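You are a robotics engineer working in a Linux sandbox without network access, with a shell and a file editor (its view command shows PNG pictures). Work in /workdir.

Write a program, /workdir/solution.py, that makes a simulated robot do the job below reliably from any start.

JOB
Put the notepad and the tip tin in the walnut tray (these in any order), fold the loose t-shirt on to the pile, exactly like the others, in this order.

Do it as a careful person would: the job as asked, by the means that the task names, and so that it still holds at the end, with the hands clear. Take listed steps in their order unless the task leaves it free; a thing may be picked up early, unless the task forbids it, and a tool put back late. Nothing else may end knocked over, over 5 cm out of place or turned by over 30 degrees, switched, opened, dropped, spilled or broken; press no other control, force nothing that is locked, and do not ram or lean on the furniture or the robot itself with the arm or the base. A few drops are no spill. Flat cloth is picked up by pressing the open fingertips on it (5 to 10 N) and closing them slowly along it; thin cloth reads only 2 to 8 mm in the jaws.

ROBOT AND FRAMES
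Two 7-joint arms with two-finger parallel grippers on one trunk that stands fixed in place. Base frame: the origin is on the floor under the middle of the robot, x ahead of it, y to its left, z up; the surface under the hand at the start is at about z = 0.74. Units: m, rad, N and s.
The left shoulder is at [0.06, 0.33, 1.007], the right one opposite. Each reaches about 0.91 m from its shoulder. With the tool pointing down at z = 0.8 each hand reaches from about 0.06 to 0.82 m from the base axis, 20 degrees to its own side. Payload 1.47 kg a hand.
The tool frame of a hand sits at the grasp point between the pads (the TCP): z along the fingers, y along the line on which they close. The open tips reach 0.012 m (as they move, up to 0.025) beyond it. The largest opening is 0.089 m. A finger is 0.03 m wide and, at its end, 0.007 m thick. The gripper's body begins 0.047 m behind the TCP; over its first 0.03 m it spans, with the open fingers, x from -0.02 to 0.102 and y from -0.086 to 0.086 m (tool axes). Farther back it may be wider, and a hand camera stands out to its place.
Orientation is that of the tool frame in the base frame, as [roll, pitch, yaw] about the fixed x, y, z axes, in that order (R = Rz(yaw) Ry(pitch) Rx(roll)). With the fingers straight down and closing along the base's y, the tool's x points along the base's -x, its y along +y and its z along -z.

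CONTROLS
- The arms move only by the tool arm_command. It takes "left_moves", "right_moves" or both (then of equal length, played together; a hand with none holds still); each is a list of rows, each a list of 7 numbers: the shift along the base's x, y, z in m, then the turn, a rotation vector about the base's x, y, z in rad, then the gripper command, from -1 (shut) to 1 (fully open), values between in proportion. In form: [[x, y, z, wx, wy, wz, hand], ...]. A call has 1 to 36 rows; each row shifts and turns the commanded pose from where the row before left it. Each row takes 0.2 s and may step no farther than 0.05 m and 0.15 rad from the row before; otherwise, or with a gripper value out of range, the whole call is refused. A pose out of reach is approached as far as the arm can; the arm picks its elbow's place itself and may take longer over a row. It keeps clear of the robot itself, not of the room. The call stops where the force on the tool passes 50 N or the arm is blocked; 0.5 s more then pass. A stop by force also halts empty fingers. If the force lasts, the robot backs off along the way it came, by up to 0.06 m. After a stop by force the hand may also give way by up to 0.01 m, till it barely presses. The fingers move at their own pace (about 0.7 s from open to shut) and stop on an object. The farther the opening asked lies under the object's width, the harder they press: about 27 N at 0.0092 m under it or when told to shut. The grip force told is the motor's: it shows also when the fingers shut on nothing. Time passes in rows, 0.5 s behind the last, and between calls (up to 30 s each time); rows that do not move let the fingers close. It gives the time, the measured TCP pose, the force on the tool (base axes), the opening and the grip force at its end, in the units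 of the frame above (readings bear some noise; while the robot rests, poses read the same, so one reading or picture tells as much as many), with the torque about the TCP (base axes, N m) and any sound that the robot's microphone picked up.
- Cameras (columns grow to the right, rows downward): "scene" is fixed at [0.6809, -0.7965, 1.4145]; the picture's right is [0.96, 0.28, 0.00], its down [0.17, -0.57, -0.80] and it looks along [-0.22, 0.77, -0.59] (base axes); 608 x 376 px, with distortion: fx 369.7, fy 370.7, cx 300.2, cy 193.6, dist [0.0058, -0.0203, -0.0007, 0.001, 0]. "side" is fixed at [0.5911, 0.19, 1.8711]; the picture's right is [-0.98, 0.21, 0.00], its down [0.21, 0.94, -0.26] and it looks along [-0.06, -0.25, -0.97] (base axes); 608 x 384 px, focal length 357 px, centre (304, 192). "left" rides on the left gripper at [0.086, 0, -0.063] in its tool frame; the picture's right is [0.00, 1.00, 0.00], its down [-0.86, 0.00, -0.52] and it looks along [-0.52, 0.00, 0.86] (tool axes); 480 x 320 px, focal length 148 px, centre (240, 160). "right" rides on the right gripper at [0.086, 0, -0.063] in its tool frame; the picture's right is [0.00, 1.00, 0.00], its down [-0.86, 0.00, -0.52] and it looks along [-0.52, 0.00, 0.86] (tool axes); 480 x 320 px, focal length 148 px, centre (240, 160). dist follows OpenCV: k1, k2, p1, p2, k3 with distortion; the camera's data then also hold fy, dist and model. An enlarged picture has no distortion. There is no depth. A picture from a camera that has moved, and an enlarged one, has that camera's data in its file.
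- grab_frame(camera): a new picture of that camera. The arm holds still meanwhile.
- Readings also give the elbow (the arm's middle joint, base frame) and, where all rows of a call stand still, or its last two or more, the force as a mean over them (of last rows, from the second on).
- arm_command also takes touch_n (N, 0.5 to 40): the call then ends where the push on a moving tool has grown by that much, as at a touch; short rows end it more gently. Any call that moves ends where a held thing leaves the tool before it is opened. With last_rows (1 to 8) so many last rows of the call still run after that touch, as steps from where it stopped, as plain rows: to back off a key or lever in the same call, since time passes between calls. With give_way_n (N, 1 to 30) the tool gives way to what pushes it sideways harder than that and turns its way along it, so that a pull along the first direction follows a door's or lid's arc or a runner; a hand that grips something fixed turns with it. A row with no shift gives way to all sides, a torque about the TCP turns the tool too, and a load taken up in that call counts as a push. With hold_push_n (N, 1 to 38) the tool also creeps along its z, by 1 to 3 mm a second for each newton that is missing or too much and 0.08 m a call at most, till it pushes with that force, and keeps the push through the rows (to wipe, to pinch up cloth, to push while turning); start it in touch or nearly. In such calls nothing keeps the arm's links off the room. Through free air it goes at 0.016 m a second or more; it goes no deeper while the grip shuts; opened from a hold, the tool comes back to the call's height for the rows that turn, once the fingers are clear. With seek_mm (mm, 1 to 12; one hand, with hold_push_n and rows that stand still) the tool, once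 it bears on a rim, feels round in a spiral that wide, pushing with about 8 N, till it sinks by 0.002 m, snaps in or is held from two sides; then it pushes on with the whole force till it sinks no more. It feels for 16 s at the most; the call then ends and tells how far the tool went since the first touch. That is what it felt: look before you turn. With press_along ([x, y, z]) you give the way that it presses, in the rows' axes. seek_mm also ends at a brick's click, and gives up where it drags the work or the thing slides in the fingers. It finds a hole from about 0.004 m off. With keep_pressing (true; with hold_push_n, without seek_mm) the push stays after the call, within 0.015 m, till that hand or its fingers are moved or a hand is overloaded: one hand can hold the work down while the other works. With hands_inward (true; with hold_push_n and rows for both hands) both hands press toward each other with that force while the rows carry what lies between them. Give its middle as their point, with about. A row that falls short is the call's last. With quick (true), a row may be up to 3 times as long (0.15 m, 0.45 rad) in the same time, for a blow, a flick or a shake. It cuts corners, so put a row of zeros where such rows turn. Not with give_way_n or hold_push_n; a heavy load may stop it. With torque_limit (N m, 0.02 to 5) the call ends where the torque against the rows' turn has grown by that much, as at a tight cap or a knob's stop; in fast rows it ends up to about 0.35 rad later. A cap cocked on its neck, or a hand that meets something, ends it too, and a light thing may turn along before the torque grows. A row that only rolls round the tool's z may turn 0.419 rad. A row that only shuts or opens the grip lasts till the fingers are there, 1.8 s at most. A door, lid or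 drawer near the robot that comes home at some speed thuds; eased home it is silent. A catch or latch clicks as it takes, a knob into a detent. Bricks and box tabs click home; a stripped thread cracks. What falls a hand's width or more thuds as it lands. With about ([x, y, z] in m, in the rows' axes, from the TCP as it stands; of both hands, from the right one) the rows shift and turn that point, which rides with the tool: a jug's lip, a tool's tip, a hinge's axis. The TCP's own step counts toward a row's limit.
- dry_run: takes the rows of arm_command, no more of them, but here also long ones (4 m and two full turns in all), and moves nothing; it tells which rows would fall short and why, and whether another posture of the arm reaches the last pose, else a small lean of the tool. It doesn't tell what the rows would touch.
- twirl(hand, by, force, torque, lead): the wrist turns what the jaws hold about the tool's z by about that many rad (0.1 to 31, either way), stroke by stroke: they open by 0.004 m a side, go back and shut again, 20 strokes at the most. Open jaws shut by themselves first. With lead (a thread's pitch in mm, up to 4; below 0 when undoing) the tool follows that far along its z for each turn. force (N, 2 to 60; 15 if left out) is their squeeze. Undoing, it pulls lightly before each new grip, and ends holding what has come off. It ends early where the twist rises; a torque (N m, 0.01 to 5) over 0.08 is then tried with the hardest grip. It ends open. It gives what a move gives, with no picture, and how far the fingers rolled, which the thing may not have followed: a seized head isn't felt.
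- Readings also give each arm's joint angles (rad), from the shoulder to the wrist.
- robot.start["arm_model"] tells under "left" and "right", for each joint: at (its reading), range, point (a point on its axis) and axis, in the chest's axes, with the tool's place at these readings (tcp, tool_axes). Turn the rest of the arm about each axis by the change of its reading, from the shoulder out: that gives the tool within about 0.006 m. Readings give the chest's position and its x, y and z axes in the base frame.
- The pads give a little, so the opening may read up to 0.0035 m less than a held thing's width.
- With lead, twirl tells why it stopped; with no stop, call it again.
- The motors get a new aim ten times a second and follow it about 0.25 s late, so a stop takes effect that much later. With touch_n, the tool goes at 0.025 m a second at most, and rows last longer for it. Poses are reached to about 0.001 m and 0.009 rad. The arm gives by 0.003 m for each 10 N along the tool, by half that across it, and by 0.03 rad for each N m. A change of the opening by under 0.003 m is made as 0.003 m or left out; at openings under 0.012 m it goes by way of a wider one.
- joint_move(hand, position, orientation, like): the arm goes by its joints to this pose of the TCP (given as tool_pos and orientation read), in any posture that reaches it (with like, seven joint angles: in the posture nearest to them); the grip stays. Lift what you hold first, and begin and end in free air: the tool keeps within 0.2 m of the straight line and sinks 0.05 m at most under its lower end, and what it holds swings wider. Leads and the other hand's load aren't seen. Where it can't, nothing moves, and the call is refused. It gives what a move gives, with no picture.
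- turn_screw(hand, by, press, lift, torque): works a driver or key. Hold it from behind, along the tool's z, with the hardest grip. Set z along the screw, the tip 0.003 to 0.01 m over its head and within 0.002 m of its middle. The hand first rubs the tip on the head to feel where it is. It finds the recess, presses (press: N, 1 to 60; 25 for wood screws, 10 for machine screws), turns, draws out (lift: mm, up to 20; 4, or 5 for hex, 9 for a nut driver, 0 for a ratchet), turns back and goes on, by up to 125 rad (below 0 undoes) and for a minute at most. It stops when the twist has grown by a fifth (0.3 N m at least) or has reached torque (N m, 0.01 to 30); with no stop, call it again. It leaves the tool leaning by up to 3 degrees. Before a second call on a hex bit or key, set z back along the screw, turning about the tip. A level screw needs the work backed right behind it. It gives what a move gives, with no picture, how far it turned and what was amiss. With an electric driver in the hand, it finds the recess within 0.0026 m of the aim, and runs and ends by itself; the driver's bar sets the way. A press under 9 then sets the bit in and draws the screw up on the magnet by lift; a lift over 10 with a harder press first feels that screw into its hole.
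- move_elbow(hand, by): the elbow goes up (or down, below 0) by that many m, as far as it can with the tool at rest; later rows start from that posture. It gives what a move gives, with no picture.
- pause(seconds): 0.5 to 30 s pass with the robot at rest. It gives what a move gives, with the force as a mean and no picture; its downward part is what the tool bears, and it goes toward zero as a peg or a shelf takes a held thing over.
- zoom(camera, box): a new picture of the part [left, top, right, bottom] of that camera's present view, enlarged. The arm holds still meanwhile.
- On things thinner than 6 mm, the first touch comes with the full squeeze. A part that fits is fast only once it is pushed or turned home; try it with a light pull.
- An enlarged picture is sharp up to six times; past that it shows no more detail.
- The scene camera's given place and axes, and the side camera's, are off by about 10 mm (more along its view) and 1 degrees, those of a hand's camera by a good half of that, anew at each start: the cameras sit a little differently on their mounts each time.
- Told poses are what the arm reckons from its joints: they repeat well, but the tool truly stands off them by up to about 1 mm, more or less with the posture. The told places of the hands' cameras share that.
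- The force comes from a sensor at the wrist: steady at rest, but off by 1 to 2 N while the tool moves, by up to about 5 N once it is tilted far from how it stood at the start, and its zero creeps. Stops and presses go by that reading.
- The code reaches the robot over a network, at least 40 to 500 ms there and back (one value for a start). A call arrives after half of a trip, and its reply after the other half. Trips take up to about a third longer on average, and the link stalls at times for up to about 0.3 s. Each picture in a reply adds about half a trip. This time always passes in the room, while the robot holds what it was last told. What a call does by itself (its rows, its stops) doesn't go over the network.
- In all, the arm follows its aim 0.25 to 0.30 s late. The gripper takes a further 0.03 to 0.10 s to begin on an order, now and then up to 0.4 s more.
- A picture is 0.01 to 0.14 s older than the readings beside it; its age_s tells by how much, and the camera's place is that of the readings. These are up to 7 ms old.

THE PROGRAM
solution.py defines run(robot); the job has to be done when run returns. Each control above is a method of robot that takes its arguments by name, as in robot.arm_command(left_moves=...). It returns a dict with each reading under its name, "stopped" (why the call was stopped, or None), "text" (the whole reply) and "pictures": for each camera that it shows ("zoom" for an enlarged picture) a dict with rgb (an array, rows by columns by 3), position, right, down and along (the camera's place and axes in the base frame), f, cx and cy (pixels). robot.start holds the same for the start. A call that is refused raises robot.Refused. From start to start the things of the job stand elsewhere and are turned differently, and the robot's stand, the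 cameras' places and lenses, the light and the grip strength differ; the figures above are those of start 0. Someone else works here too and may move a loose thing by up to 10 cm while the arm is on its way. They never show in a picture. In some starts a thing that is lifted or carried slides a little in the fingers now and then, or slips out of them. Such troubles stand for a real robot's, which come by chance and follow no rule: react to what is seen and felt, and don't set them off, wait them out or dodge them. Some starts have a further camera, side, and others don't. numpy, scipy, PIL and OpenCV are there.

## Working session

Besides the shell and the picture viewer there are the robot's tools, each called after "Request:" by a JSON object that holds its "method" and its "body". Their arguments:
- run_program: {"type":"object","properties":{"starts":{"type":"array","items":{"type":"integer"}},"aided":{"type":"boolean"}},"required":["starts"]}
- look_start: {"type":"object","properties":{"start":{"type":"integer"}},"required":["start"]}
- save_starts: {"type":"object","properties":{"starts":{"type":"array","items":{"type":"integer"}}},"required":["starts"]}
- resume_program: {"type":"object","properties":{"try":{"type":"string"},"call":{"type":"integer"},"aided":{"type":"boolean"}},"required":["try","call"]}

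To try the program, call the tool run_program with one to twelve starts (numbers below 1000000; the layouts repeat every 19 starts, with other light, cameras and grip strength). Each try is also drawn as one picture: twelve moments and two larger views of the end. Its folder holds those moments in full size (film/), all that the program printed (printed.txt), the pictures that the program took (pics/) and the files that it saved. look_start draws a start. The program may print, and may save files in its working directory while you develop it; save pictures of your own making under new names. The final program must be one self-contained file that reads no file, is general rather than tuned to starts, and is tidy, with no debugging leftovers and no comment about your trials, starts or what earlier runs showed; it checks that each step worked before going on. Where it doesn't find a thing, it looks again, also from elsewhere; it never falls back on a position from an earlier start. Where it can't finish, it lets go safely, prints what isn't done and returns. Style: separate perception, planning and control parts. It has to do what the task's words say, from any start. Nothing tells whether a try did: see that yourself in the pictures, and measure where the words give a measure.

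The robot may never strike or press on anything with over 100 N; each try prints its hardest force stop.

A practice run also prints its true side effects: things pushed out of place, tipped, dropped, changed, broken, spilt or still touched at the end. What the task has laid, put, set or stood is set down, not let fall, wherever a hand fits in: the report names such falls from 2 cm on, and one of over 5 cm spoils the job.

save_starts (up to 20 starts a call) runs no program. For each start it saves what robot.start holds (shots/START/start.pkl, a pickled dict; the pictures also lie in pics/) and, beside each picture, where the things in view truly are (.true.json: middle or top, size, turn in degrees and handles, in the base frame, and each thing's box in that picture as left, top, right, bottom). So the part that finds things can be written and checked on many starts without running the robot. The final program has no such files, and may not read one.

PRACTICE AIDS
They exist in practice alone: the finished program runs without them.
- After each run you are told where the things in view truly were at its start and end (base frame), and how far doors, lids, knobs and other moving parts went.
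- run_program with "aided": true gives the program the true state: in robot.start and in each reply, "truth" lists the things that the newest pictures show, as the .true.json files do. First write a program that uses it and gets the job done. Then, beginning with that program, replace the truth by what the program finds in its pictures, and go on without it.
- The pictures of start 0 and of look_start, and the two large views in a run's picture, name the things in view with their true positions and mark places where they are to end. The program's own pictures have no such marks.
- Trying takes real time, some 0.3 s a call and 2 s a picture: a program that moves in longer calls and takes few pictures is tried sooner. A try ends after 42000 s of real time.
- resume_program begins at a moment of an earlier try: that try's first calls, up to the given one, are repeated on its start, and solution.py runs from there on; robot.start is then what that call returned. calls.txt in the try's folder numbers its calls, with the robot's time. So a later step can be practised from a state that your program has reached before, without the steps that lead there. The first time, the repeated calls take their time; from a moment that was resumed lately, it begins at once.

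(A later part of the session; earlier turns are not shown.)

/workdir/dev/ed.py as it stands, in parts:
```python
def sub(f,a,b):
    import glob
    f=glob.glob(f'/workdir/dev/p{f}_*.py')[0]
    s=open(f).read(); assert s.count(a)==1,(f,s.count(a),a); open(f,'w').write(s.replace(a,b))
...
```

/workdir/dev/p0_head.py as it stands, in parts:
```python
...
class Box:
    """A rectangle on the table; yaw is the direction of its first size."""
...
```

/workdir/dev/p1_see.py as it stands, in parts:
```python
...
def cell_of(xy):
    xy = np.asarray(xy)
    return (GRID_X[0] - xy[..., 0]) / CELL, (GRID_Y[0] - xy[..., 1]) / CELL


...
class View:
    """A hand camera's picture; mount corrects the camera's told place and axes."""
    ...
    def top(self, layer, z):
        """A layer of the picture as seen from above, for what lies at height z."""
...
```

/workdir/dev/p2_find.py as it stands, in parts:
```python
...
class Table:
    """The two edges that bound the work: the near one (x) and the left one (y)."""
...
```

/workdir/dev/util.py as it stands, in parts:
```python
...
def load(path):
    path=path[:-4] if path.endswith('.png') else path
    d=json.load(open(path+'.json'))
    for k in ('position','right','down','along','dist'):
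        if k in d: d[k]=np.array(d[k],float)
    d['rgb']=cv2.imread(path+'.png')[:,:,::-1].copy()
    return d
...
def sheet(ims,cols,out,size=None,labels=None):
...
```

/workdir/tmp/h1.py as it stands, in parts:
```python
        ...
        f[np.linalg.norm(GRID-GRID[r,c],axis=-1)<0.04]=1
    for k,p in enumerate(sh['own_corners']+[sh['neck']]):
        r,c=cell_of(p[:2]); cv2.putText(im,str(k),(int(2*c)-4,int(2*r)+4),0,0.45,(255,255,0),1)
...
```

Request:
{"method": "run_program", "body": {"starts": [0,1,3,5,7,8,10,14,17,18], "aided": true}}

```text
start 0: the program ran to its end; ended at 267 s after 141 calls; force stops 0; side effects: none; picture: runs/014_start0/film.png
truly, at the start (base frame, m): notepad middle [0.392, -0.128, 0.787], turned -78.0 degrees; walnut tray top [0.76, -0.24, 0.744], turned -90.0 degrees; tip tin middle [0.499, -0.213, 0.797], turned -92.0 degrees; staff t-shirt middle [0.502, 0.355, 0.784], its own corners (two of the hem, then the upper outer ends) [[0.535, 0.293, 0.741], [0.464, 0.491, 0.748], [0.542, 0.425, 0.741], [0.545, 0.385, 0.741]], the middle of its top edge [0.548, 0.444, 0.741], 14% lying open; folded red t-shirt middle [0.45, -0.175, 0.769], turned -91.0 degrees; folded red t-shirt middle [0.456, -0.185, 0.749], turned -94.0 degrees
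truly, at the end (base frame, m): notepad middle [0.764, -0.2, 0.752], turned -90.0 degrees; walnut tray top [0.76, -0.24, 0.744], turned -90.0 degrees; tip tin middle [0.766, -0.289, 0.762], turned -93.0 degrees; staff t-shirt middle [0.435, -0.181, 0.791], its own corners (two of the hem, then the upper outer ends) [[0.566, -0.098, 0.785], [0.56, -0.349, 0.76], [0.535, -0.227, 0.787], [0.524, -0.191, 0.787]], the middle of its top edge [0.612, -0.173, 0.781], 32% lying open; folded red t-shirt middle [0.45, -0.175, 0.769], turned -91.0 degrees; folded red t-shirt middle [0.456, -0.185, 0.749], turned -94.0 degrees
Done.

start 1: the program ran to its end; ended at 216 s after 116 calls; force stops 0; side effects: none; picture: runs/014_start1/film.png
truly, at the start (base frame, m): notepad middle [0.454, -0.257, 0.787], turned -81.0 degrees; walnut tray top [0.81, -0.39, 0.744], turned -90.0 degrees; tip tin middle [0.556, -0.347, 0.797], turned -95.0 degrees; staff t-shirt middle [0.551, 0.187, 0.784], its own corners (two of the hem, then the upper outer ends) [[0.576, 0.122, 0.741], [0.532, 0.328, 0.748], [0.601, 0.251, 0.741], [0.598, 0.212, 0.741]], the middle of its top edge [0.609, 0.269, 0.741], 14% lying open; folded red t-shirt middle [0.509, -0.306, 0.769], turned -94.0 degrees; folded red t-shirt middle [0.514, -0.32, 0.749], turned -97.0 degrees
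truly, at the end (base frame, m): notepad middle [0.813, -0.349, 0.752], turned -90.0 degrees; walnut tray top [0.81, -0.39, 0.744], turned -90.0 degrees; tip tin middle [0.814, -0.439, 0.762], turned -99.0 degrees; staff t-shirt middle [0.622, 0.174, 0.747], its own corners (two of the hem, then the upper outer ends) [[0.363, 0.349, 0.742], [0.738, 0.599, 0.755], [0.435, 0.192, 0.741], [0.562, -0.153, 0.747]], the middle of its top edge [0.64, -0.095, 0.742], 53% lying open
t-shirt: it does not open out
Not done: the t-shirt folded on the pile

start 3: the program ran to its end; ended at 231 s after 124 calls; force stops 0; side effects: none; picture: runs/014_start3/film.png
truly, at the start (base frame, m): notepad middle [0.548, -0.219, 0.787], turned -71.0 degrees; walnut tray top [0.91, -0.29, 0.744], turned -90.0 degrees; tip tin middle [0.665, -0.288, 0.797], turned -85.0 degrees; staff t-shirt middle [0.605, 0.286, 0.784], its own corners (two of the hem, then the upper outer ends) [[0.617, 0.217, 0.741], [0.614, 0.427, 0.748], [0.666, 0.339, 0.741], [0.656, 0.301, 0.741]], the middle of its top edge [0.678, 0.355, 0.741], 14% lying open; decaf box middle [0.47, -0.93, 0.761], turned -95.0 degrees
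truly, at the end (base frame, m): notepad middle [0.915, -0.246, 0.752], turned -89.0 degrees; walnut tray top [0.91, -0.29, 0.744], turned -90.0 degrees; tip tin middle [0.908, -0.337, 0.762], turned -84.0 degrees; staff t-shirt middle [0.849, 0.359, 0.761], its own corners (two of the hem, then the upper outer ends) [[0.852, 0.712, 0.742], [0.816, 0.578, 0.812], [0.805, 0.234, 0.741], [0.889, 0.192, 0.741]], the middle of its top edge [0.874, 0.098, 0.759], 21% lying open; folded red t-shirt middle [0.612, -0.257, 0.769], turned -84.0 degrees; folded red t-shirt middle [0.616, -0.258, 0.749], turned -86.0 degrees
t-shirt: it does not lie flat
Not done: the t-shirt folded on the pile

start 5: the program ran to its end; ended at 248 s after 124 calls; force stops 0; side effects: none; picture: runs/014_start5/film.png
truly, at the start (base frame, m): notepad middle [0.337, -0.218, 0.787], turned -77.0 degrees; walnut tray top [0.71, -0.29, 0.744], turned -90.0 degrees; tip tin middle [0.447, -0.299, 0.797], turned -91.0 degrees; staff t-shirt middle [0.451, 0.334, 0.784], its own corners (two of the hem, then the upper outer ends) [[0.434, 0.267, 0.741], [0.514, 0.461, 0.748], [0.528, 0.36, 0.741], [0.503, 0.329, 0.741]], the middle of its top edge [0.545, 0.37, 0.741], 14% lying open; folded red t-shirt middle [0.397, -0.263, 0.769], turned -89.0 degrees; folded red t-shirt middle [0.403, -0.271, 0.749], turned -92.0 degrees
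truly, at the end (base frame, m): notepad middle [0.711, -0.25, 0.752], turned -90.0 degrees; walnut tray top [0.71, -0.29, 0.744], turned -90.0 degrees; tip tin middle [0.713, -0.34, 0.762], turned -91.0 degrees; staff t-shirt middle [0.434, 0.217, 0.747], its own corners (two of the hem, then the upper outer ends) [[0.525, 0.394, 0.757], [0.293, 0.539, 0.745], [0.469, 0.076, 0.741], [0.731, 0.079, 0.745]], the middle of its top edge [0.434, -0.076, 0.742], 59% lying open; folded red t-shirt middle [0.397, -0.263, 0.769], turned -89.0 degrees; folded red t-shirt middle [0.403, -0.271, 0.749], turned -92.0 degrees; walnut tray middle [0.71, -0.29, 0.751], turned -90.0 degrees
t-shirt: the cloth is not in the fingers
Not done: the t-shirt folded on the pile

start 7: the program ran to its end; ended at 373 s after 154 calls; force stops 0; side effects: none; picture: runs/014_start7/film.png
truly, at the start (base frame, m): notepad middle [0.454, -0.162, 0.787], turned -74.0 degrees; walnut tray top [0.81, -0.29, 0.744], turned -90.0 degrees; tip tin middle [0.566, -0.238, 0.797], turned -88.0 degrees; staff t-shirt middle [0.454, 0.269, 0.784], its own corners (two of the hem, then the upper outer ends) [[0.465, 0.201, 0.741], [0.464, 0.41, 0.748], [0.516, 0.322, 0.741], [0.505, 0.284, 0.741]], the middle of its top edge [0.527, 0.338, 0.741], 14% lying open; folded red t-shirt middle [0.515, -0.204, 0.769], turned -87.0 degrees; folded red t-shirt middle [0.52, -0.209, 0.749], turned -89.0 degrees
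truly, at the end (base frame, m): notepad middle [0.81, -0.251, 0.752], turned -90.0 degrees; walnut tray top [0.81, -0.29, 0.744], turned -90.0 degrees; tip tin middle [0.811, -0.338, 0.762], turned -84.0 degrees; staff t-shirt middle [0.739, -0.223, 0.788], its own corners (two of the hem, then the upper outer ends) [[0.739, -0.079, 0.747], [0.699, -0.36, 0.741], [0.74, -0.254, 0.757], [0.739, -0.178, 0.741]], the middle of its top edge [0.763, -0.207, 0.76], 13% lying open; folded red t-shirt middle [0.515, -0.204, 0.769], turned -87.0 degrees; folded red t-shirt middle [0.52, -0.209, 0.749], turned -89.0 degrees
Done.

start 8: the program ran to its end; ended at 242 s after 124 calls; force stops 0; side effects: none; picture: runs/014_start8/film.png
truly, at the start (base frame, m): notepad middle [0.553, -0.123, 0.787], turned -78.0 degrees; walnut tray top [0.91, -0.19, 0.744], turned -90.0 degrees; tip tin middle [0.661, -0.206, 0.797], turned -92.0 degrees; staff t-shirt middle [0.601, 0.444, 0.784], its own corners (two of the hem, then the upper outer ends) [[0.621, 0.378, 0.741], [0.59, 0.585, 0.748], [0.654, 0.505, 0.741], [0.649, 0.466, 0.741]], the middle of its top edge [0.663, 0.523, 0.741], 14% lying open; decaf box middle [0.47, -0.83, 0.761], turned -95.0 degrees
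truly, at the end (base frame, m): notepad middle [0.907, -0.146, 0.752], turned -85.0 degrees; walnut tray top [0.91, -0.19, 0.744], turned -90.0 degrees; tip tin middle [0.909, -0.238, 0.762], turned -92.0 degrees; staff t-shirt middle [0.843, 0.31, 0.764], its own corners (two of the hem, then the upper outer ends) [[0.836, 0.642, 0.748], [0.776, 0.588, 0.752], [0.781, 0.162, 0.741], [0.92, 0.194, 0.741]], the middle of its top edge [0.868, 0.04, 0.744], 20% lying open
t-shirt: it does not lie flat
Not done: the t-shirt folded on the pile

start 10: the program ran to its end; ended at 288 s after 141 calls; force stops 0; side effects: none; picture: runs/014_start10/film.png
truly, at the start (base frame, m): notepad middle [0.397, -0.263, 0.787], turned -77.0 degrees; walnut tray top [0.76, -0.39, 0.744], turned -90.0 degrees; tip tin middle [0.506, -0.344, 0.797], turned -91.0 degrees; staff t-shirt middle [0.455, 0.106, 0.784], its own corners (two of the hem, then the upper outer ends) [[0.468, 0.038, 0.741], [0.458, 0.248, 0.748], [0.514, 0.162, 0.741], [0.505, 0.123, 0.741]], the middle of its top edge [0.525, 0.178, 0.741], 14% lying open; folded red t-shirt middle [0.457, -0.308, 0.769], turned -89.0 degrees; folded red t-shirt middle [0.463, -0.316, 0.749], turned -92.0 degrees; walnut tray middle [0.76, -0.39, 0.751], turned -90.0 degrees
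truly, at the end (base frame, m): notepad middle [0.761, -0.349, 0.752], turned -90.0 degrees; walnut tray top [0.76, -0.39, 0.744], turned -90.0 degrees; tip tin middle [0.767, -0.44, 0.762], turned -91.0 degrees; staff t-shirt middle [0.444, -0.306, 0.79], its own corners (two of the hem, then the upper outer ends) [[0.57, -0.226, 0.792], [0.578, -0.45, 0.779], [0.535, -0.31, 0.788], [0.555, -0.309, 0.792]], the middle of its top edge [0.622, -0.301, 0.781], 31% lying open; folded red t-shirt middle [0.457, -0.308, 0.769], turned -89.0 degrees; folded red t-shirt middle [0.463, -0.316, 0.749], turned -92.0 degrees
Done.

start 14: the program ran to its end; ended at 226 s after 126 calls; force stops 0; side effects: none; picture: runs/014_start14/film.png
truly, at the start (base frame, m): notepad middle [0.449, 0.057, 0.787], turned -76.0 degrees; walnut tray top [0.81, 0.01, 0.744], turned -90.0 degrees; tip tin middle [0.56, -0.023, 0.797], turned -90.0 degrees; staff t-shirt middle [0.511, 0.594, 0.784], its own corners (two of the hem, then the upper outer ends) [[0.525, 0.526, 0.741], [0.513, 0.736, 0.748], [0.569, 0.65, 0.741], [0.561, 0.612, 0.741]], the middle of its top edge [0.58, 0.667, 0.741], 14% lying open; folded red t-shirt middle [0.509, 0.013, 0.769], turned -89.0 degrees; folded red t-shirt middle [0.516, 0.006, 0.749], turned -91.0 degrees
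truly, at the end (base frame, m): notepad middle [0.814, 0.05, 0.752], turned -90.0 degrees; walnut tray top [0.81, 0.01, 0.744], turned -90.0 degrees; tip tin middle [0.809, -0.042, 0.762], turned -90.0 degrees; staff t-shirt middle [0.601, 0.423, 0.748], its own corners (two of the hem, then the upper outer ends) [[0.396, 0.535, 0.742], [0.712, 0.847, 0.75], [0.338, 0.504, 0.743], [0.703, 0.126, 0.749]], the middle of its top edge [0.524, 0.174, 0.742], 55% lying open
notepad: a finger came down on something
t-shirt: it does not open out
Not done: the t-shirt folded on the pile

start 17: the program ran to its end; ended at 214 s after 125 calls; force stops 0; side effects: none; picture: runs/014_start17/film.png
truly, at the start (base frame, m): notepad middle [0.359, 0.081, 0.787], turned -75.0 degrees; walnut tray top [0.71, 0.01, 0.744], turned -90.0 degrees; tip tin middle [0.471, 0.003, 0.797], turned -89.0 degrees; staff t-shirt middle [0.401, 0.6, 0.784], its own corners (two of the hem, then the upper outer ends) [[0.394, 0.531, 0.741], [0.448, 0.734, 0.748], [0.475, 0.635, 0.741], [0.454, 0.601, 0.741]], the middle of its top edge [0.49, 0.648, 0.741], 14% lying open; folded red t-shirt middle [0.42, 0.038, 0.769], turned -87.0 degrees; folded red t-shirt middle [0.425, 0.032, 0.749], turned -90.0 degrees
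truly, at the end (base frame, m): notepad middle [0.711, 0.049, 0.752], turned -90.0 degrees; walnut tray top [0.71, 0.01, 0.744], turned -90.0 degrees; tip tin middle [0.715, -0.04, 0.762], turned -88.0 degrees; staff t-shirt middle [0.501, 0.428, 0.75], its own corners (two of the hem, then the upper outer ends) [[0.233, 0.605, 0.742], [0.617, 0.849, 0.759], [0.419, 0.452, 0.741], [0.38, 0.126, 0.79]], the middle of its top edge [0.558, 0.163, 0.784], 59% lying open
notepad: a finger came down on something
t-shirt: it does not open out
Not done: the t-shirt folded on the pile

start 18: the program ran to its end; ended at 279 s after 135 calls; force stops 0; side effects: none; picture: runs/014_start18/film.png
truly, at the start (base frame, m): notepad middle [0.447, -0.186, 0.787], turned -80.0 degrees; walnut tray top [0.81, -0.29, 0.744], turned -90.0 degrees; tip tin middle [0.551, -0.273, 0.797], turned -94.0 degrees; staff t-shirt middle [0.556, 0.291, 0.784], its own corners (two of the hem, then the upper outer ends) [[0.579, 0.225, 0.741], [0.54, 0.431, 0.748], [0.607, 0.354, 0.741], [0.603, 0.314, 0.741]], the middle of its top edge [0.615, 0.372, 0.741], 14% lying open; folded red t-shirt middle [0.504, -0.234, 0.769], turned -93.0 degrees; folded red t-shirt middle [0.509, -0.246, 0.749], turned -95.0 degrees
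truly, at the end (base frame, m): notepad middle [0.81, -0.252, 0.752], turned -90.0 degrees; walnut tray top [0.81, -0.291, 0.744], turned -90.0 degrees; tip tin middle [0.813, -0.342, 0.762], turned -97.0 degrees; staff t-shirt middle [0.474, -0.243, 0.79], its own corners (two of the hem, then the upper outer ends) [[0.65, -0.162, 0.785], [0.619, -0.432, 0.747], [0.571, -0.268, 0.79], [0.556, -0.255, 0.796]], the middle of its top edge [0.628, -0.241, 0.786], 29% lying open; folded red t-shirt middle [0.504, -0.234, 0.769], turned -93.0 degrees; folded red t-shirt middle [0.509, -0.246, 0.749], turned -95.0 degrees
Done.
```

```bash
cd /workdir; cat > dev/kv.py <<'E'
"""kv.py RUN TAGS [starts] : sheet of kept views"""
import pickle, sys, glob, os
exec(''.join(open(f).read() for f in sorted(glob.glob('/workdir/dev/p[0-4]_*.py'))))
sys.path.insert(0,'/workdir/dev'); from util import sheet
def kept(run,start):
    out=[]
    for f in sorted(glob.glob(f'/workdir/runs/{run}_start{start}/k*.pkl')):
        k=pickle.load(open(f,'rb')); k['n']=int(os.path.basename(f)[1:3]); k['view']=View(k['hand'],k['picture'],k['mounts'][k['hand']])
        k['pile']=Box(**k['pile']); k['table']=Table(**k['table']); k['shirt']=next((t for t in k['truth'] or [] if t['name']=='staff t-shirt'),None); out.append(k)
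    return out
def starts(run): return sorted(int(d.split('start')[1]) for d in glob.glob(f'/workdir/runs/{run}_start*'))
def draw(k,z=0.744,gain=True):
    im=k['view'].top(k['picture']['rgb'],z)
    if gain: im=im*min(2,200/max(np.percentile(im[...,0][im[...,0]>0],80),1))
    im=np.clip(im,0,255).astype(np.uint8)[:,:,::-1].copy()
    if k['shirt']:
        for i,p in enumerate(k['shirt']['own_corners']):
            r,c=cell_of(p[:2]); cv2.putText(im,str(i),(int(c)-4,int(r)+4),0,0.45,(255,255,0),1)
    return im
def crop(k,im):
    r,c=map(int,cell_of([k['table'].near,k['pile'].centre[1]])); im=np.pad(im,((100,100),(100,100),(0,0))); r+=100;c+=100
    return im[r-350:r+30,c-510:c-10]
if __name__=='__main__':
    run=sys.argv[1]; ims=[];labs=[]
    for spec in sys.argv[3:] or map(str,starts(run)):
        s,_,ns=spec.partition(':'); K=kept(run,s)
        for k in K:
            if (str(k['n']) in ns.split(',')) if ns else (k['tag'] in sys.argv[2].split(',') and k['n']>2):
                ims.append(crop(k,draw(k))); labs.append(f"{s}:{k['n']} {k['tag']} c{k['call']}")
    cols=int(os.environ.get('C',6)); w=1800//cols if cols>3 else 500
    sheet(ims,cols,'/workdir/tmp/a.png',size=(w,int(w*0.76)),labels=labs)
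E
python3 dev/kv.py 014 line,diag; for s in 0 1 3 5 7 8 10 14 17 18; do echo "== $s"; grep -E 'diagonal|left at|  side' runs/014_start$s/log.txt | tr -s ' ' | tr '\n' ';'; echo; done
```

```text
== 0
 diagonal 0.7780 -0.0075 0.6679; left at 0.2698 0.6098 shoulder 0.64 True; diagonal 0.7779 -0.0075 0.6679; left at 0.2753 0.6097 shoulder 0.88 True; side 0.5812 0.7679 0.2979;
== 1
 diagonal 0.7404 -0.1400 0.7179; diagonal 0.7406 -0.1400 0.7179; diagonal 0.7301 -0.1400 0.7179; left at -0.0942 0.7515 shoulder 0.0 False;
== 3
 diagonal 0.7671 -0.0658 0.8139; left at 0.2456 0.6112 shoulder 0.52 True; diagonal 0.7828 -0.0658 0.8139; left at 0.2606 0.6106 shoulder 0.6 True; diagonal 0.7351 -0.0658 0.8139; left at 0.2620 0.6152 shoulder 1.0 True; side 0.5853 0.8564 0.4439;
== 5
 diagonal 0.7167 -0.0949 0.6179; diagonal 0.7622 -0.0949 0.6179; left at 0.2935 0.6049 shoulder 1.0 True; side 0.5716 0.7179 0.2479;
== 7
 diagonal 0.7882 -0.0420 0.7179; diagonal 0.7835 -0.0420 0.7179; left at 0.2804 0.6132 shoulder 0.52 True; diagonal 0.7743 -0.0420 0.7179; left at 0.2675 0.6234 shoulder 1.0 True; side 0.5854 0.8179 0.3479;
== 8
 diagonal 0.7558 -0.0020 0.8082; left at 0.2559 0.6109 shoulder 0.6 True; diagonal 0.7677 -0.0020 0.8013; left at 0.2655 0.6051 shoulder 0.64 True; diagonal 0.7629 -0.0020 0.8041; left at 0.2615 0.6085 shoulder 1.0 True; side 0.5765 0.8265 0.4459;
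== 10
 diagonal 0.7907 -0.1395 0.6699; diagonal 0.7548 -0.1395 0.6699; left at 0.2675 0.6542 shoulder 1.0 True; side 0.6004 0.7699 0.2999;
== 14
 diagonal 0.7511 0.0676 0.6899; left at 0.2725 0.6011 shoulder 0.68 True; diagonal 0.7288 0.0676 0.6899; diagonal 0.7459 0.0676 0.6899;
== 17
 diagonal 0.7076 0.0973 0.5919; diagonal 0.7241 0.0973 0.5919; diagonal 0.7202 0.0973 0.5919;
== 18
 diagonal 0.7830 -0.0612 0.7199; left at 0.2803 0.6155 shoulder 1.0 True; side 0.5820 0.8199 0.3499;
```

View /workdir/tmp/a.png

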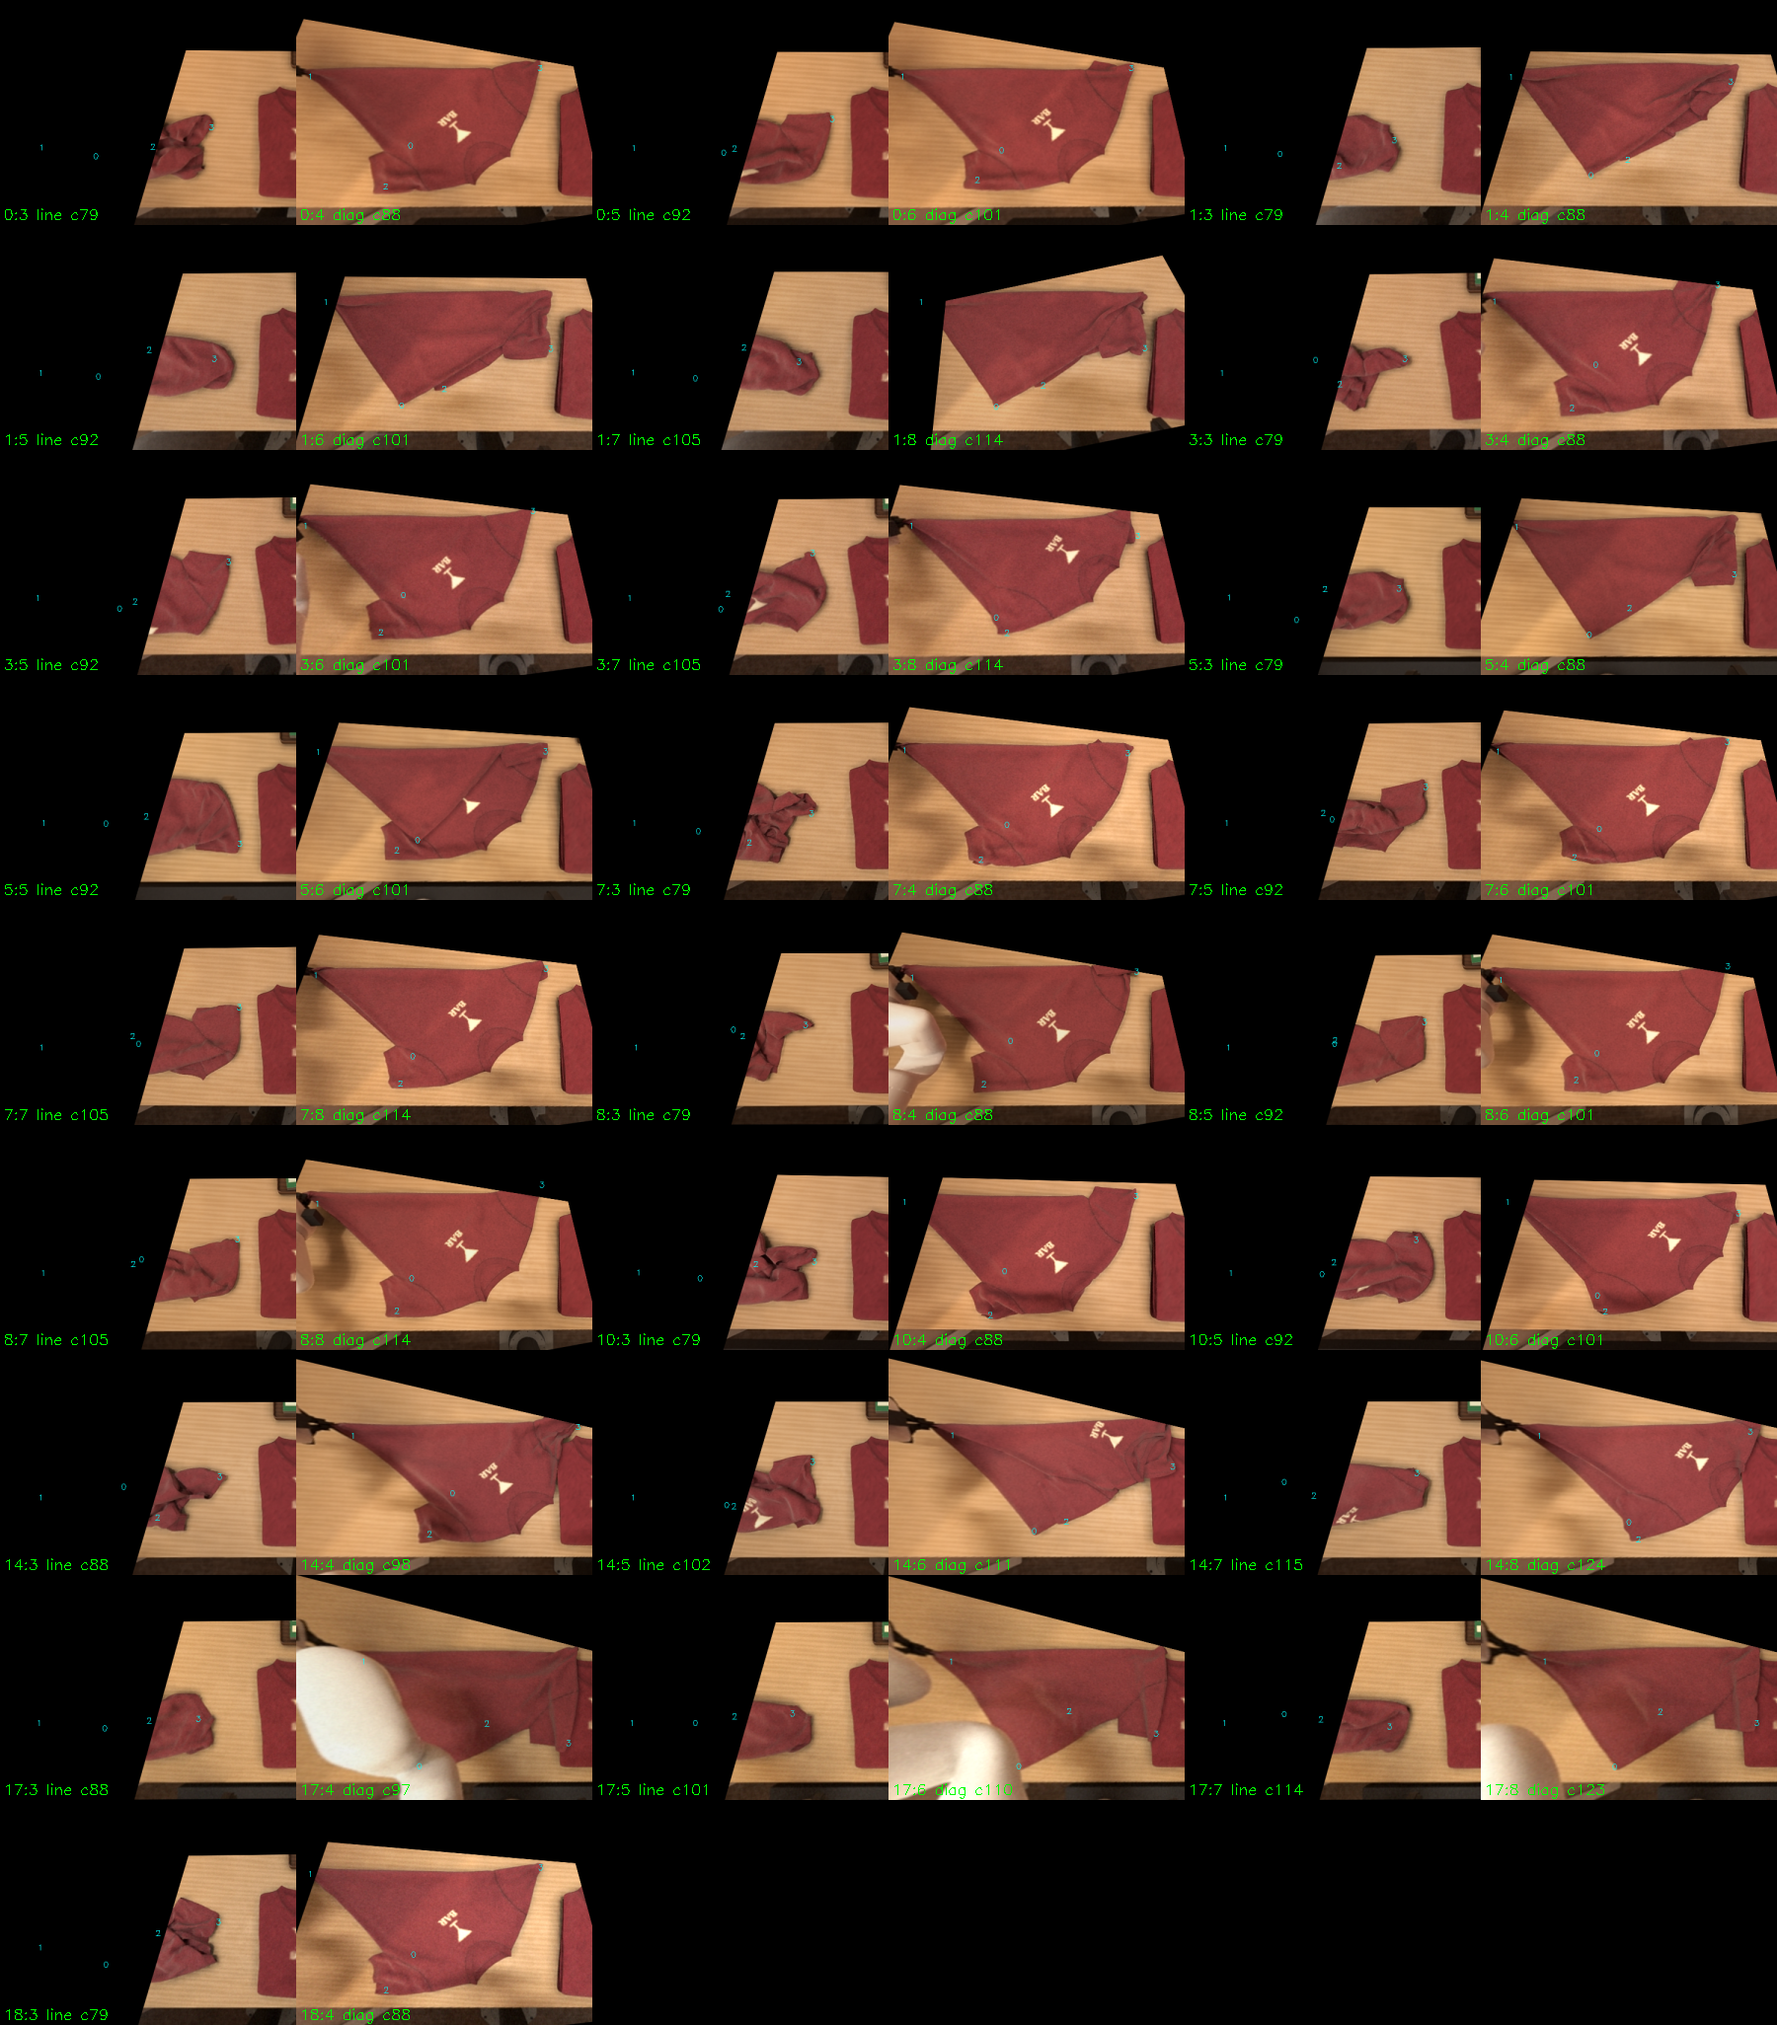

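```bash
cd /workdir; ls; ls dev; wc -l dev/p*.py; cat dev/p0_head.py dev/p1_see.py
```

```text
__pycache__
dev
pics
runs
shots
solution.py
start0
tmp
build.sh
e1.py
e10.py
e11.py
e2.py
e3.py
e4.py
e5.py
e6.py
e7.py
e8.py
e9.py
ed.py
kv.py
lib0.py
mk.sh
p0_head.py
p1_see.py
p2_find.py
p3_shirt.py
p4_plan.py
p5_ctl.py
p6_job.py
p7_fold.py
p8_dev.py
util.py
  115 dev/p0_head.py
  131 dev/p1_see.py
  110 dev/p2_find.py
  138 dev/p3_shirt.py
  128 dev/p4_plan.py
  142 dev/p5_ctl.py
  162 dev/p6_job.py
  318 dev/p7_fold.py
   24 dev/p8_dev.py
 1268 total
"""Put the notepad and the tip tin in the tray, then fold the t-shirt on to the pile.

The shirt is hung from a hem corner, spread along its diagonal, laid flat and
face up, its two sides are tucked under, and the strip is picked up across its
middle and laid on the pile.  Every stage is checked by camera or by the
fingers' opening; a stage that went wrong sends the shirt back to be spread anew.
"""
from dataclasses import dataclass

import cv2
import numpy as np
from scipy import ndimage, optimize
from scipy.spatial import cKDTree
from scipy.spatial.transform import Rotation

# ----------------------------------------------------------------------------
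# The robot and the things of the job (m, rad, N)
# ----------------------------------------------------------------------------

LEFT, RIGHT = HANDS = ('left', 'right')
SHOULDER = {LEFT: np.array([0.06, 0.33, 1.007]), RIGHT: np.array([0.06, -0.33, 1.007])}
ARM_SPAN, WRIST_LENGTH, WRIST_OFFSET = 0.649, 0.247, 0.076
FULL_OPENING = 0.089
TABLE_Z = 0.74
UP = np.array([0.0, 0.0, 1.0])

TRAY_SIZE, TRAY_HEIGHT, TRAY_FLOOR = (0.13, 0.2), 0.022, 0.004
PILE_SIZE = (0.372, 0.286)


@dataclass(frozen=True)
class Item:
    name: str
    length: float
    width: float
    height: float
    place: float  # where it goes in the tray, along the tray's length


TIN = Item('tip tin', 0.05, 0.05, 0.036, -0.05)
NOTEPAD = Item('notepad', 0.09, 0.055, 0.016, 0.04)

# Half the outline of the open shirt as (across, down), from between the collar's peaks.
HALF_PATTERN = np.array([(0, 0.022), (0.04, 0.017), (0.065, 0.008), (0.078, 0), (0.092, 0.016),
                         (0.209, 0.061), (0.366, 0.17), (0.295, 0.285), (0.25, 0.275),
                         (0.25, 0.68), (0, 0.68)])
SHIRT_HALF_WIDTH, SHIRT_LENGTH = HALF_PATTERN[-2]
LOGO_DOWN = 0.188


class Mishap(Exception):
    """A step did not work out."""


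# ----------------------------------------------------------------------------
# Geometry
# ----------------------------------------------------------------------------

def norm(v):
    return float(np.linalg.norm(v))


def unit(v):
    return np.asarray(v, float) / max(norm(v), 1e-9)


def heading(angle):
    return np.array([np.cos(angle), np.sin(angle)])


def bearing(v):
    return float(np.arctan2(v[1], v[0]))


def half_turn(angle):
    """The same line's angle within a quarter turn of zero."""
    return (angle + np.pi / 2) % np.pi - np.pi / 2


def at(xy, z):
    return np.array([xy[0], xy[1], z], float)


@dataclass
class Box:
    """A rectangle on the table; yaw is the direction of its first size."""
    centre: np.ndarray
    size: tuple
    yaw: float

    def point(self, ahead, left=0.0):
        return self.centre + ahead * heading(self.yaw) + left * heading(self.yaw + np.pi / 2)

    def corners(self):
        return [self.point(a * self.size[0] / 2, b * self.size[1] / 2) for a in (-1, 1) for b in (-1, 1)]

    def measures(self, size, tolerance):
        return bool(np.all(abs(np.sort(self.size) - np.sort(size)) < tolerance))

    def beyond(self, points):
        """How far points lie outside the rectangle (below zero inside)."""
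        d = np.asarray(points) - self.centre
        return np.maximum(abs(d @ heading(self.yaw)) - self.size[0] / 2,
                          abs(d @ heading(self.yaw + np.pi / 2)) - self.size[1] / 2)

    @staticmethod
    def around(points):
        """The smallest rectangle round the points, with its first size nearest to x."""
        centre, size, degrees = cv2.minAreaRect(np.asarray(points, np.float32) * 1000)
        yaw, size = half_turn(np.radians(degrees)), np.array(size) / 1000
        if abs(yaw) > np.pi / 4:
            yaw, size = half_turn(yaw + np.pi / 2), size[::-1]
        return Box(np.array(centre) / 1000, tuple(size), yaw)


# ----------------------------------------------------------------------------
# Perception: pictures, top views and colours
# ----------------------------------------------------------------------------

CELL = 0.002
GRID_X, GRID_Y = np.arange(1.2, 0.05, -CELL), np.arange(1.3, -0.7, -CELL)
GRID = np.stack(np.meshgrid(GRID_X, GRID_Y, indexing='ij'), -1)


def cell_of(xy):
    xy = np.asarray(xy)
    return (GRID_X[0] - xy[..., 0]) / CELL, (GRID_Y[0] - xy[..., 1]) / CELL


def sample(grid, xy):
    """Values of a top view at places on the table."""
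    rows, cols = cell_of(np.atleast_2d(xy))
    return grid[np.clip(np.rint(rows).astype(int), 0, grid.shape[0] - 1),
                np.clip(np.rint(cols).astype(int), 0, grid.shape[1] - 1)]


def disc(radius):
    cells = 2 * int(round(radius / CELL)) + 1
    return cv2.getStructuringElement(cv2.MORPH_ELLIPSE, (cells, cells))


def opened(mask, radius):
    return cv2.morphologyEx(mask.astype(np.uint8), cv2.MORPH_OPEN, disc(radius)) > 0


def closed(mask, radius):
    return cv2.morphologyEx(mask.astype(np.uint8), cv2.MORPH_CLOSE, disc(radius)) > 0


def filled(mask):
    outlines, _ = cv2.findContours(mask.astype(np.uint8), cv2.RETR_EXTERNAL, cv2.CHAIN_APPROX_SIMPLE)
    return cv2.drawContours(np.zeros(mask.shape, np.uint8), outlines, -1, 1, cv2.FILLED) > 0


def hull(mask):
    corners = cv2.convexHull(cv2.findNonZero(mask.astype(np.uint8)))
    return cv2.fillConvexPoly(np.zeros(mask.shape, np.uint8), corners, 1) > 0


def depth_in(mask):
    return cv2.distanceTransform(mask.astype(np.uint8), cv2.DIST_L2, 5) * CELL


def area(mask):
    return np.count_nonzero(mask) * CELL ** 2


def blobs(mask, least):
    """The connected parts of a top view's mask of at least that area, largest first."""
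    _, labels, stats, _ = cv2.connectedComponentsWithStats(mask.astype(np.uint8))
    sizes = stats[1:, cv2.CC_STAT_AREA] * CELL ** 2
    return [labels == k + 1 for k in np.argsort(-sizes)[:8] if sizes[k] >= least]


class View:
    """A hand camera's picture; mount corrects the camera's told place and axes."""

    def __init__(self, hand, picture, mount):
        self.hand, self.picture = hand, picture
        self.position, self.matrix = self.camera(mount)
        self.rgb = cv2.GaussianBlur(np.asarray(picture['rgb'], np.float32), (0, 0), 0.7)
        r, g, b = np.moveaxis(self.rgb + 6, -1, 0)
        self.light = g
        self.warmth, self.yellow = (r - g) / (r + g), (g - b) / (g + b)
        self.redness, self.blue = self.warmth - self.yellow, b / r

    def camera(self, mount):
        p = self.picture
        axes = np.array([p['right'], p['down'], p['along']], float).T
        lens = np.array([[p['f'], 0, p['cx'] - 0.5], [0, p['f'], p['cy'] - 0.5], [0, 0, 1]])
        turned = axes @ Rotation.from_rotvec(mount[3:]).as_matrix()
        return np.asarray(p['position']) + axes @ mount[:3], lens @ turned.T

    def pixel(self, point, mount=None):
        position, matrix = (self.position, self.matrix) if mount is None else self.camera(mount)
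        q = matrix @ (point - position)
        return q[:2] / q[2]

    def top(self, layer, z):
        """A layer of the picture as seen from above, for what lies at height z."""
        corner = np.array([GRID_X[0], GRID_Y[0], z]) - self.position
        warp = self.matrix @ np.column_stack([(0, -CELL, 0), (-CELL, 0, 0), corner])
        top = cv2.warpPerspective(np.asarray(layer, np.float32), warp, (len(GRID_Y), len(GRID_X)),
                                  flags=cv2.INTER_LINEAR | cv2.WARP_INVERSE_MAP)
        depth = np.add.outer(warp[2, 1] * np.arange(len(GRID_X)), warp[2, 0] * np.arange(len(GRID_Y)))
        top[depth + warp[2, 2] < 0.01] = 0
        return top

    def covers(self, box, z):
        """Whether the picture shows all of a rectangle at height z."""
        rows, cols = self.light.shape
        pixels = np.array([self.pixel(at(corner, z)) for corner in box.corners()])
        return bool(np.all(pixels > 2) and np.all(pixels < (cols - 3, rows - 3)))

    def footprint(self, mask, low, high):
        """The ground plan of an upright thing between two heights, from its silhouette."""
        return (self.top(mask, low) > 0.5) & (self.top(mask, high) > 0.5)

    def cloth(self):
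        """Where the picture shows shirt cloth, as a share from 0 to 1."""
        return np.clip((self.redness - 0.13) / 0.1 + 0.5, 0, 1)


def calibrate(sightings, guesses):
    """Fit both cameras' mounts to (view, landmark, pixel) sightings of fixed landmarks.

    Returns the mounts, the landmarks' places and each sighting's miss in pixels.
    """
    names = list(guesses)
    spread = np.tile([0.006] * 3 + [0.01] * 3, 2)

    def unpack(values):
        return dict(zip(HANDS, values[:12].reshape(2, 6))), dict(zip(names, values[12:].reshape(-1, 3)))

    def misses(values):
        mounts, marks = unpack(values)
        return np.array([view.pixel(marks[name], mounts[view.hand]) - pixel for view, name, pixel in sightings])

    def residuals(values):
        return np.r_[misses(values).ravel() / 0.4, values[:12] / spread]

    start = np.r_[np.zeros(12), np.ravel([guesses[name] for name in names])]
    values = optimize.least_squares(residuals, start, loss='soft_l1', f_scale=2, x_scale=0.01).x
    return (*unpack(values), np.linalg.norm(misses(values), axis=1))
```

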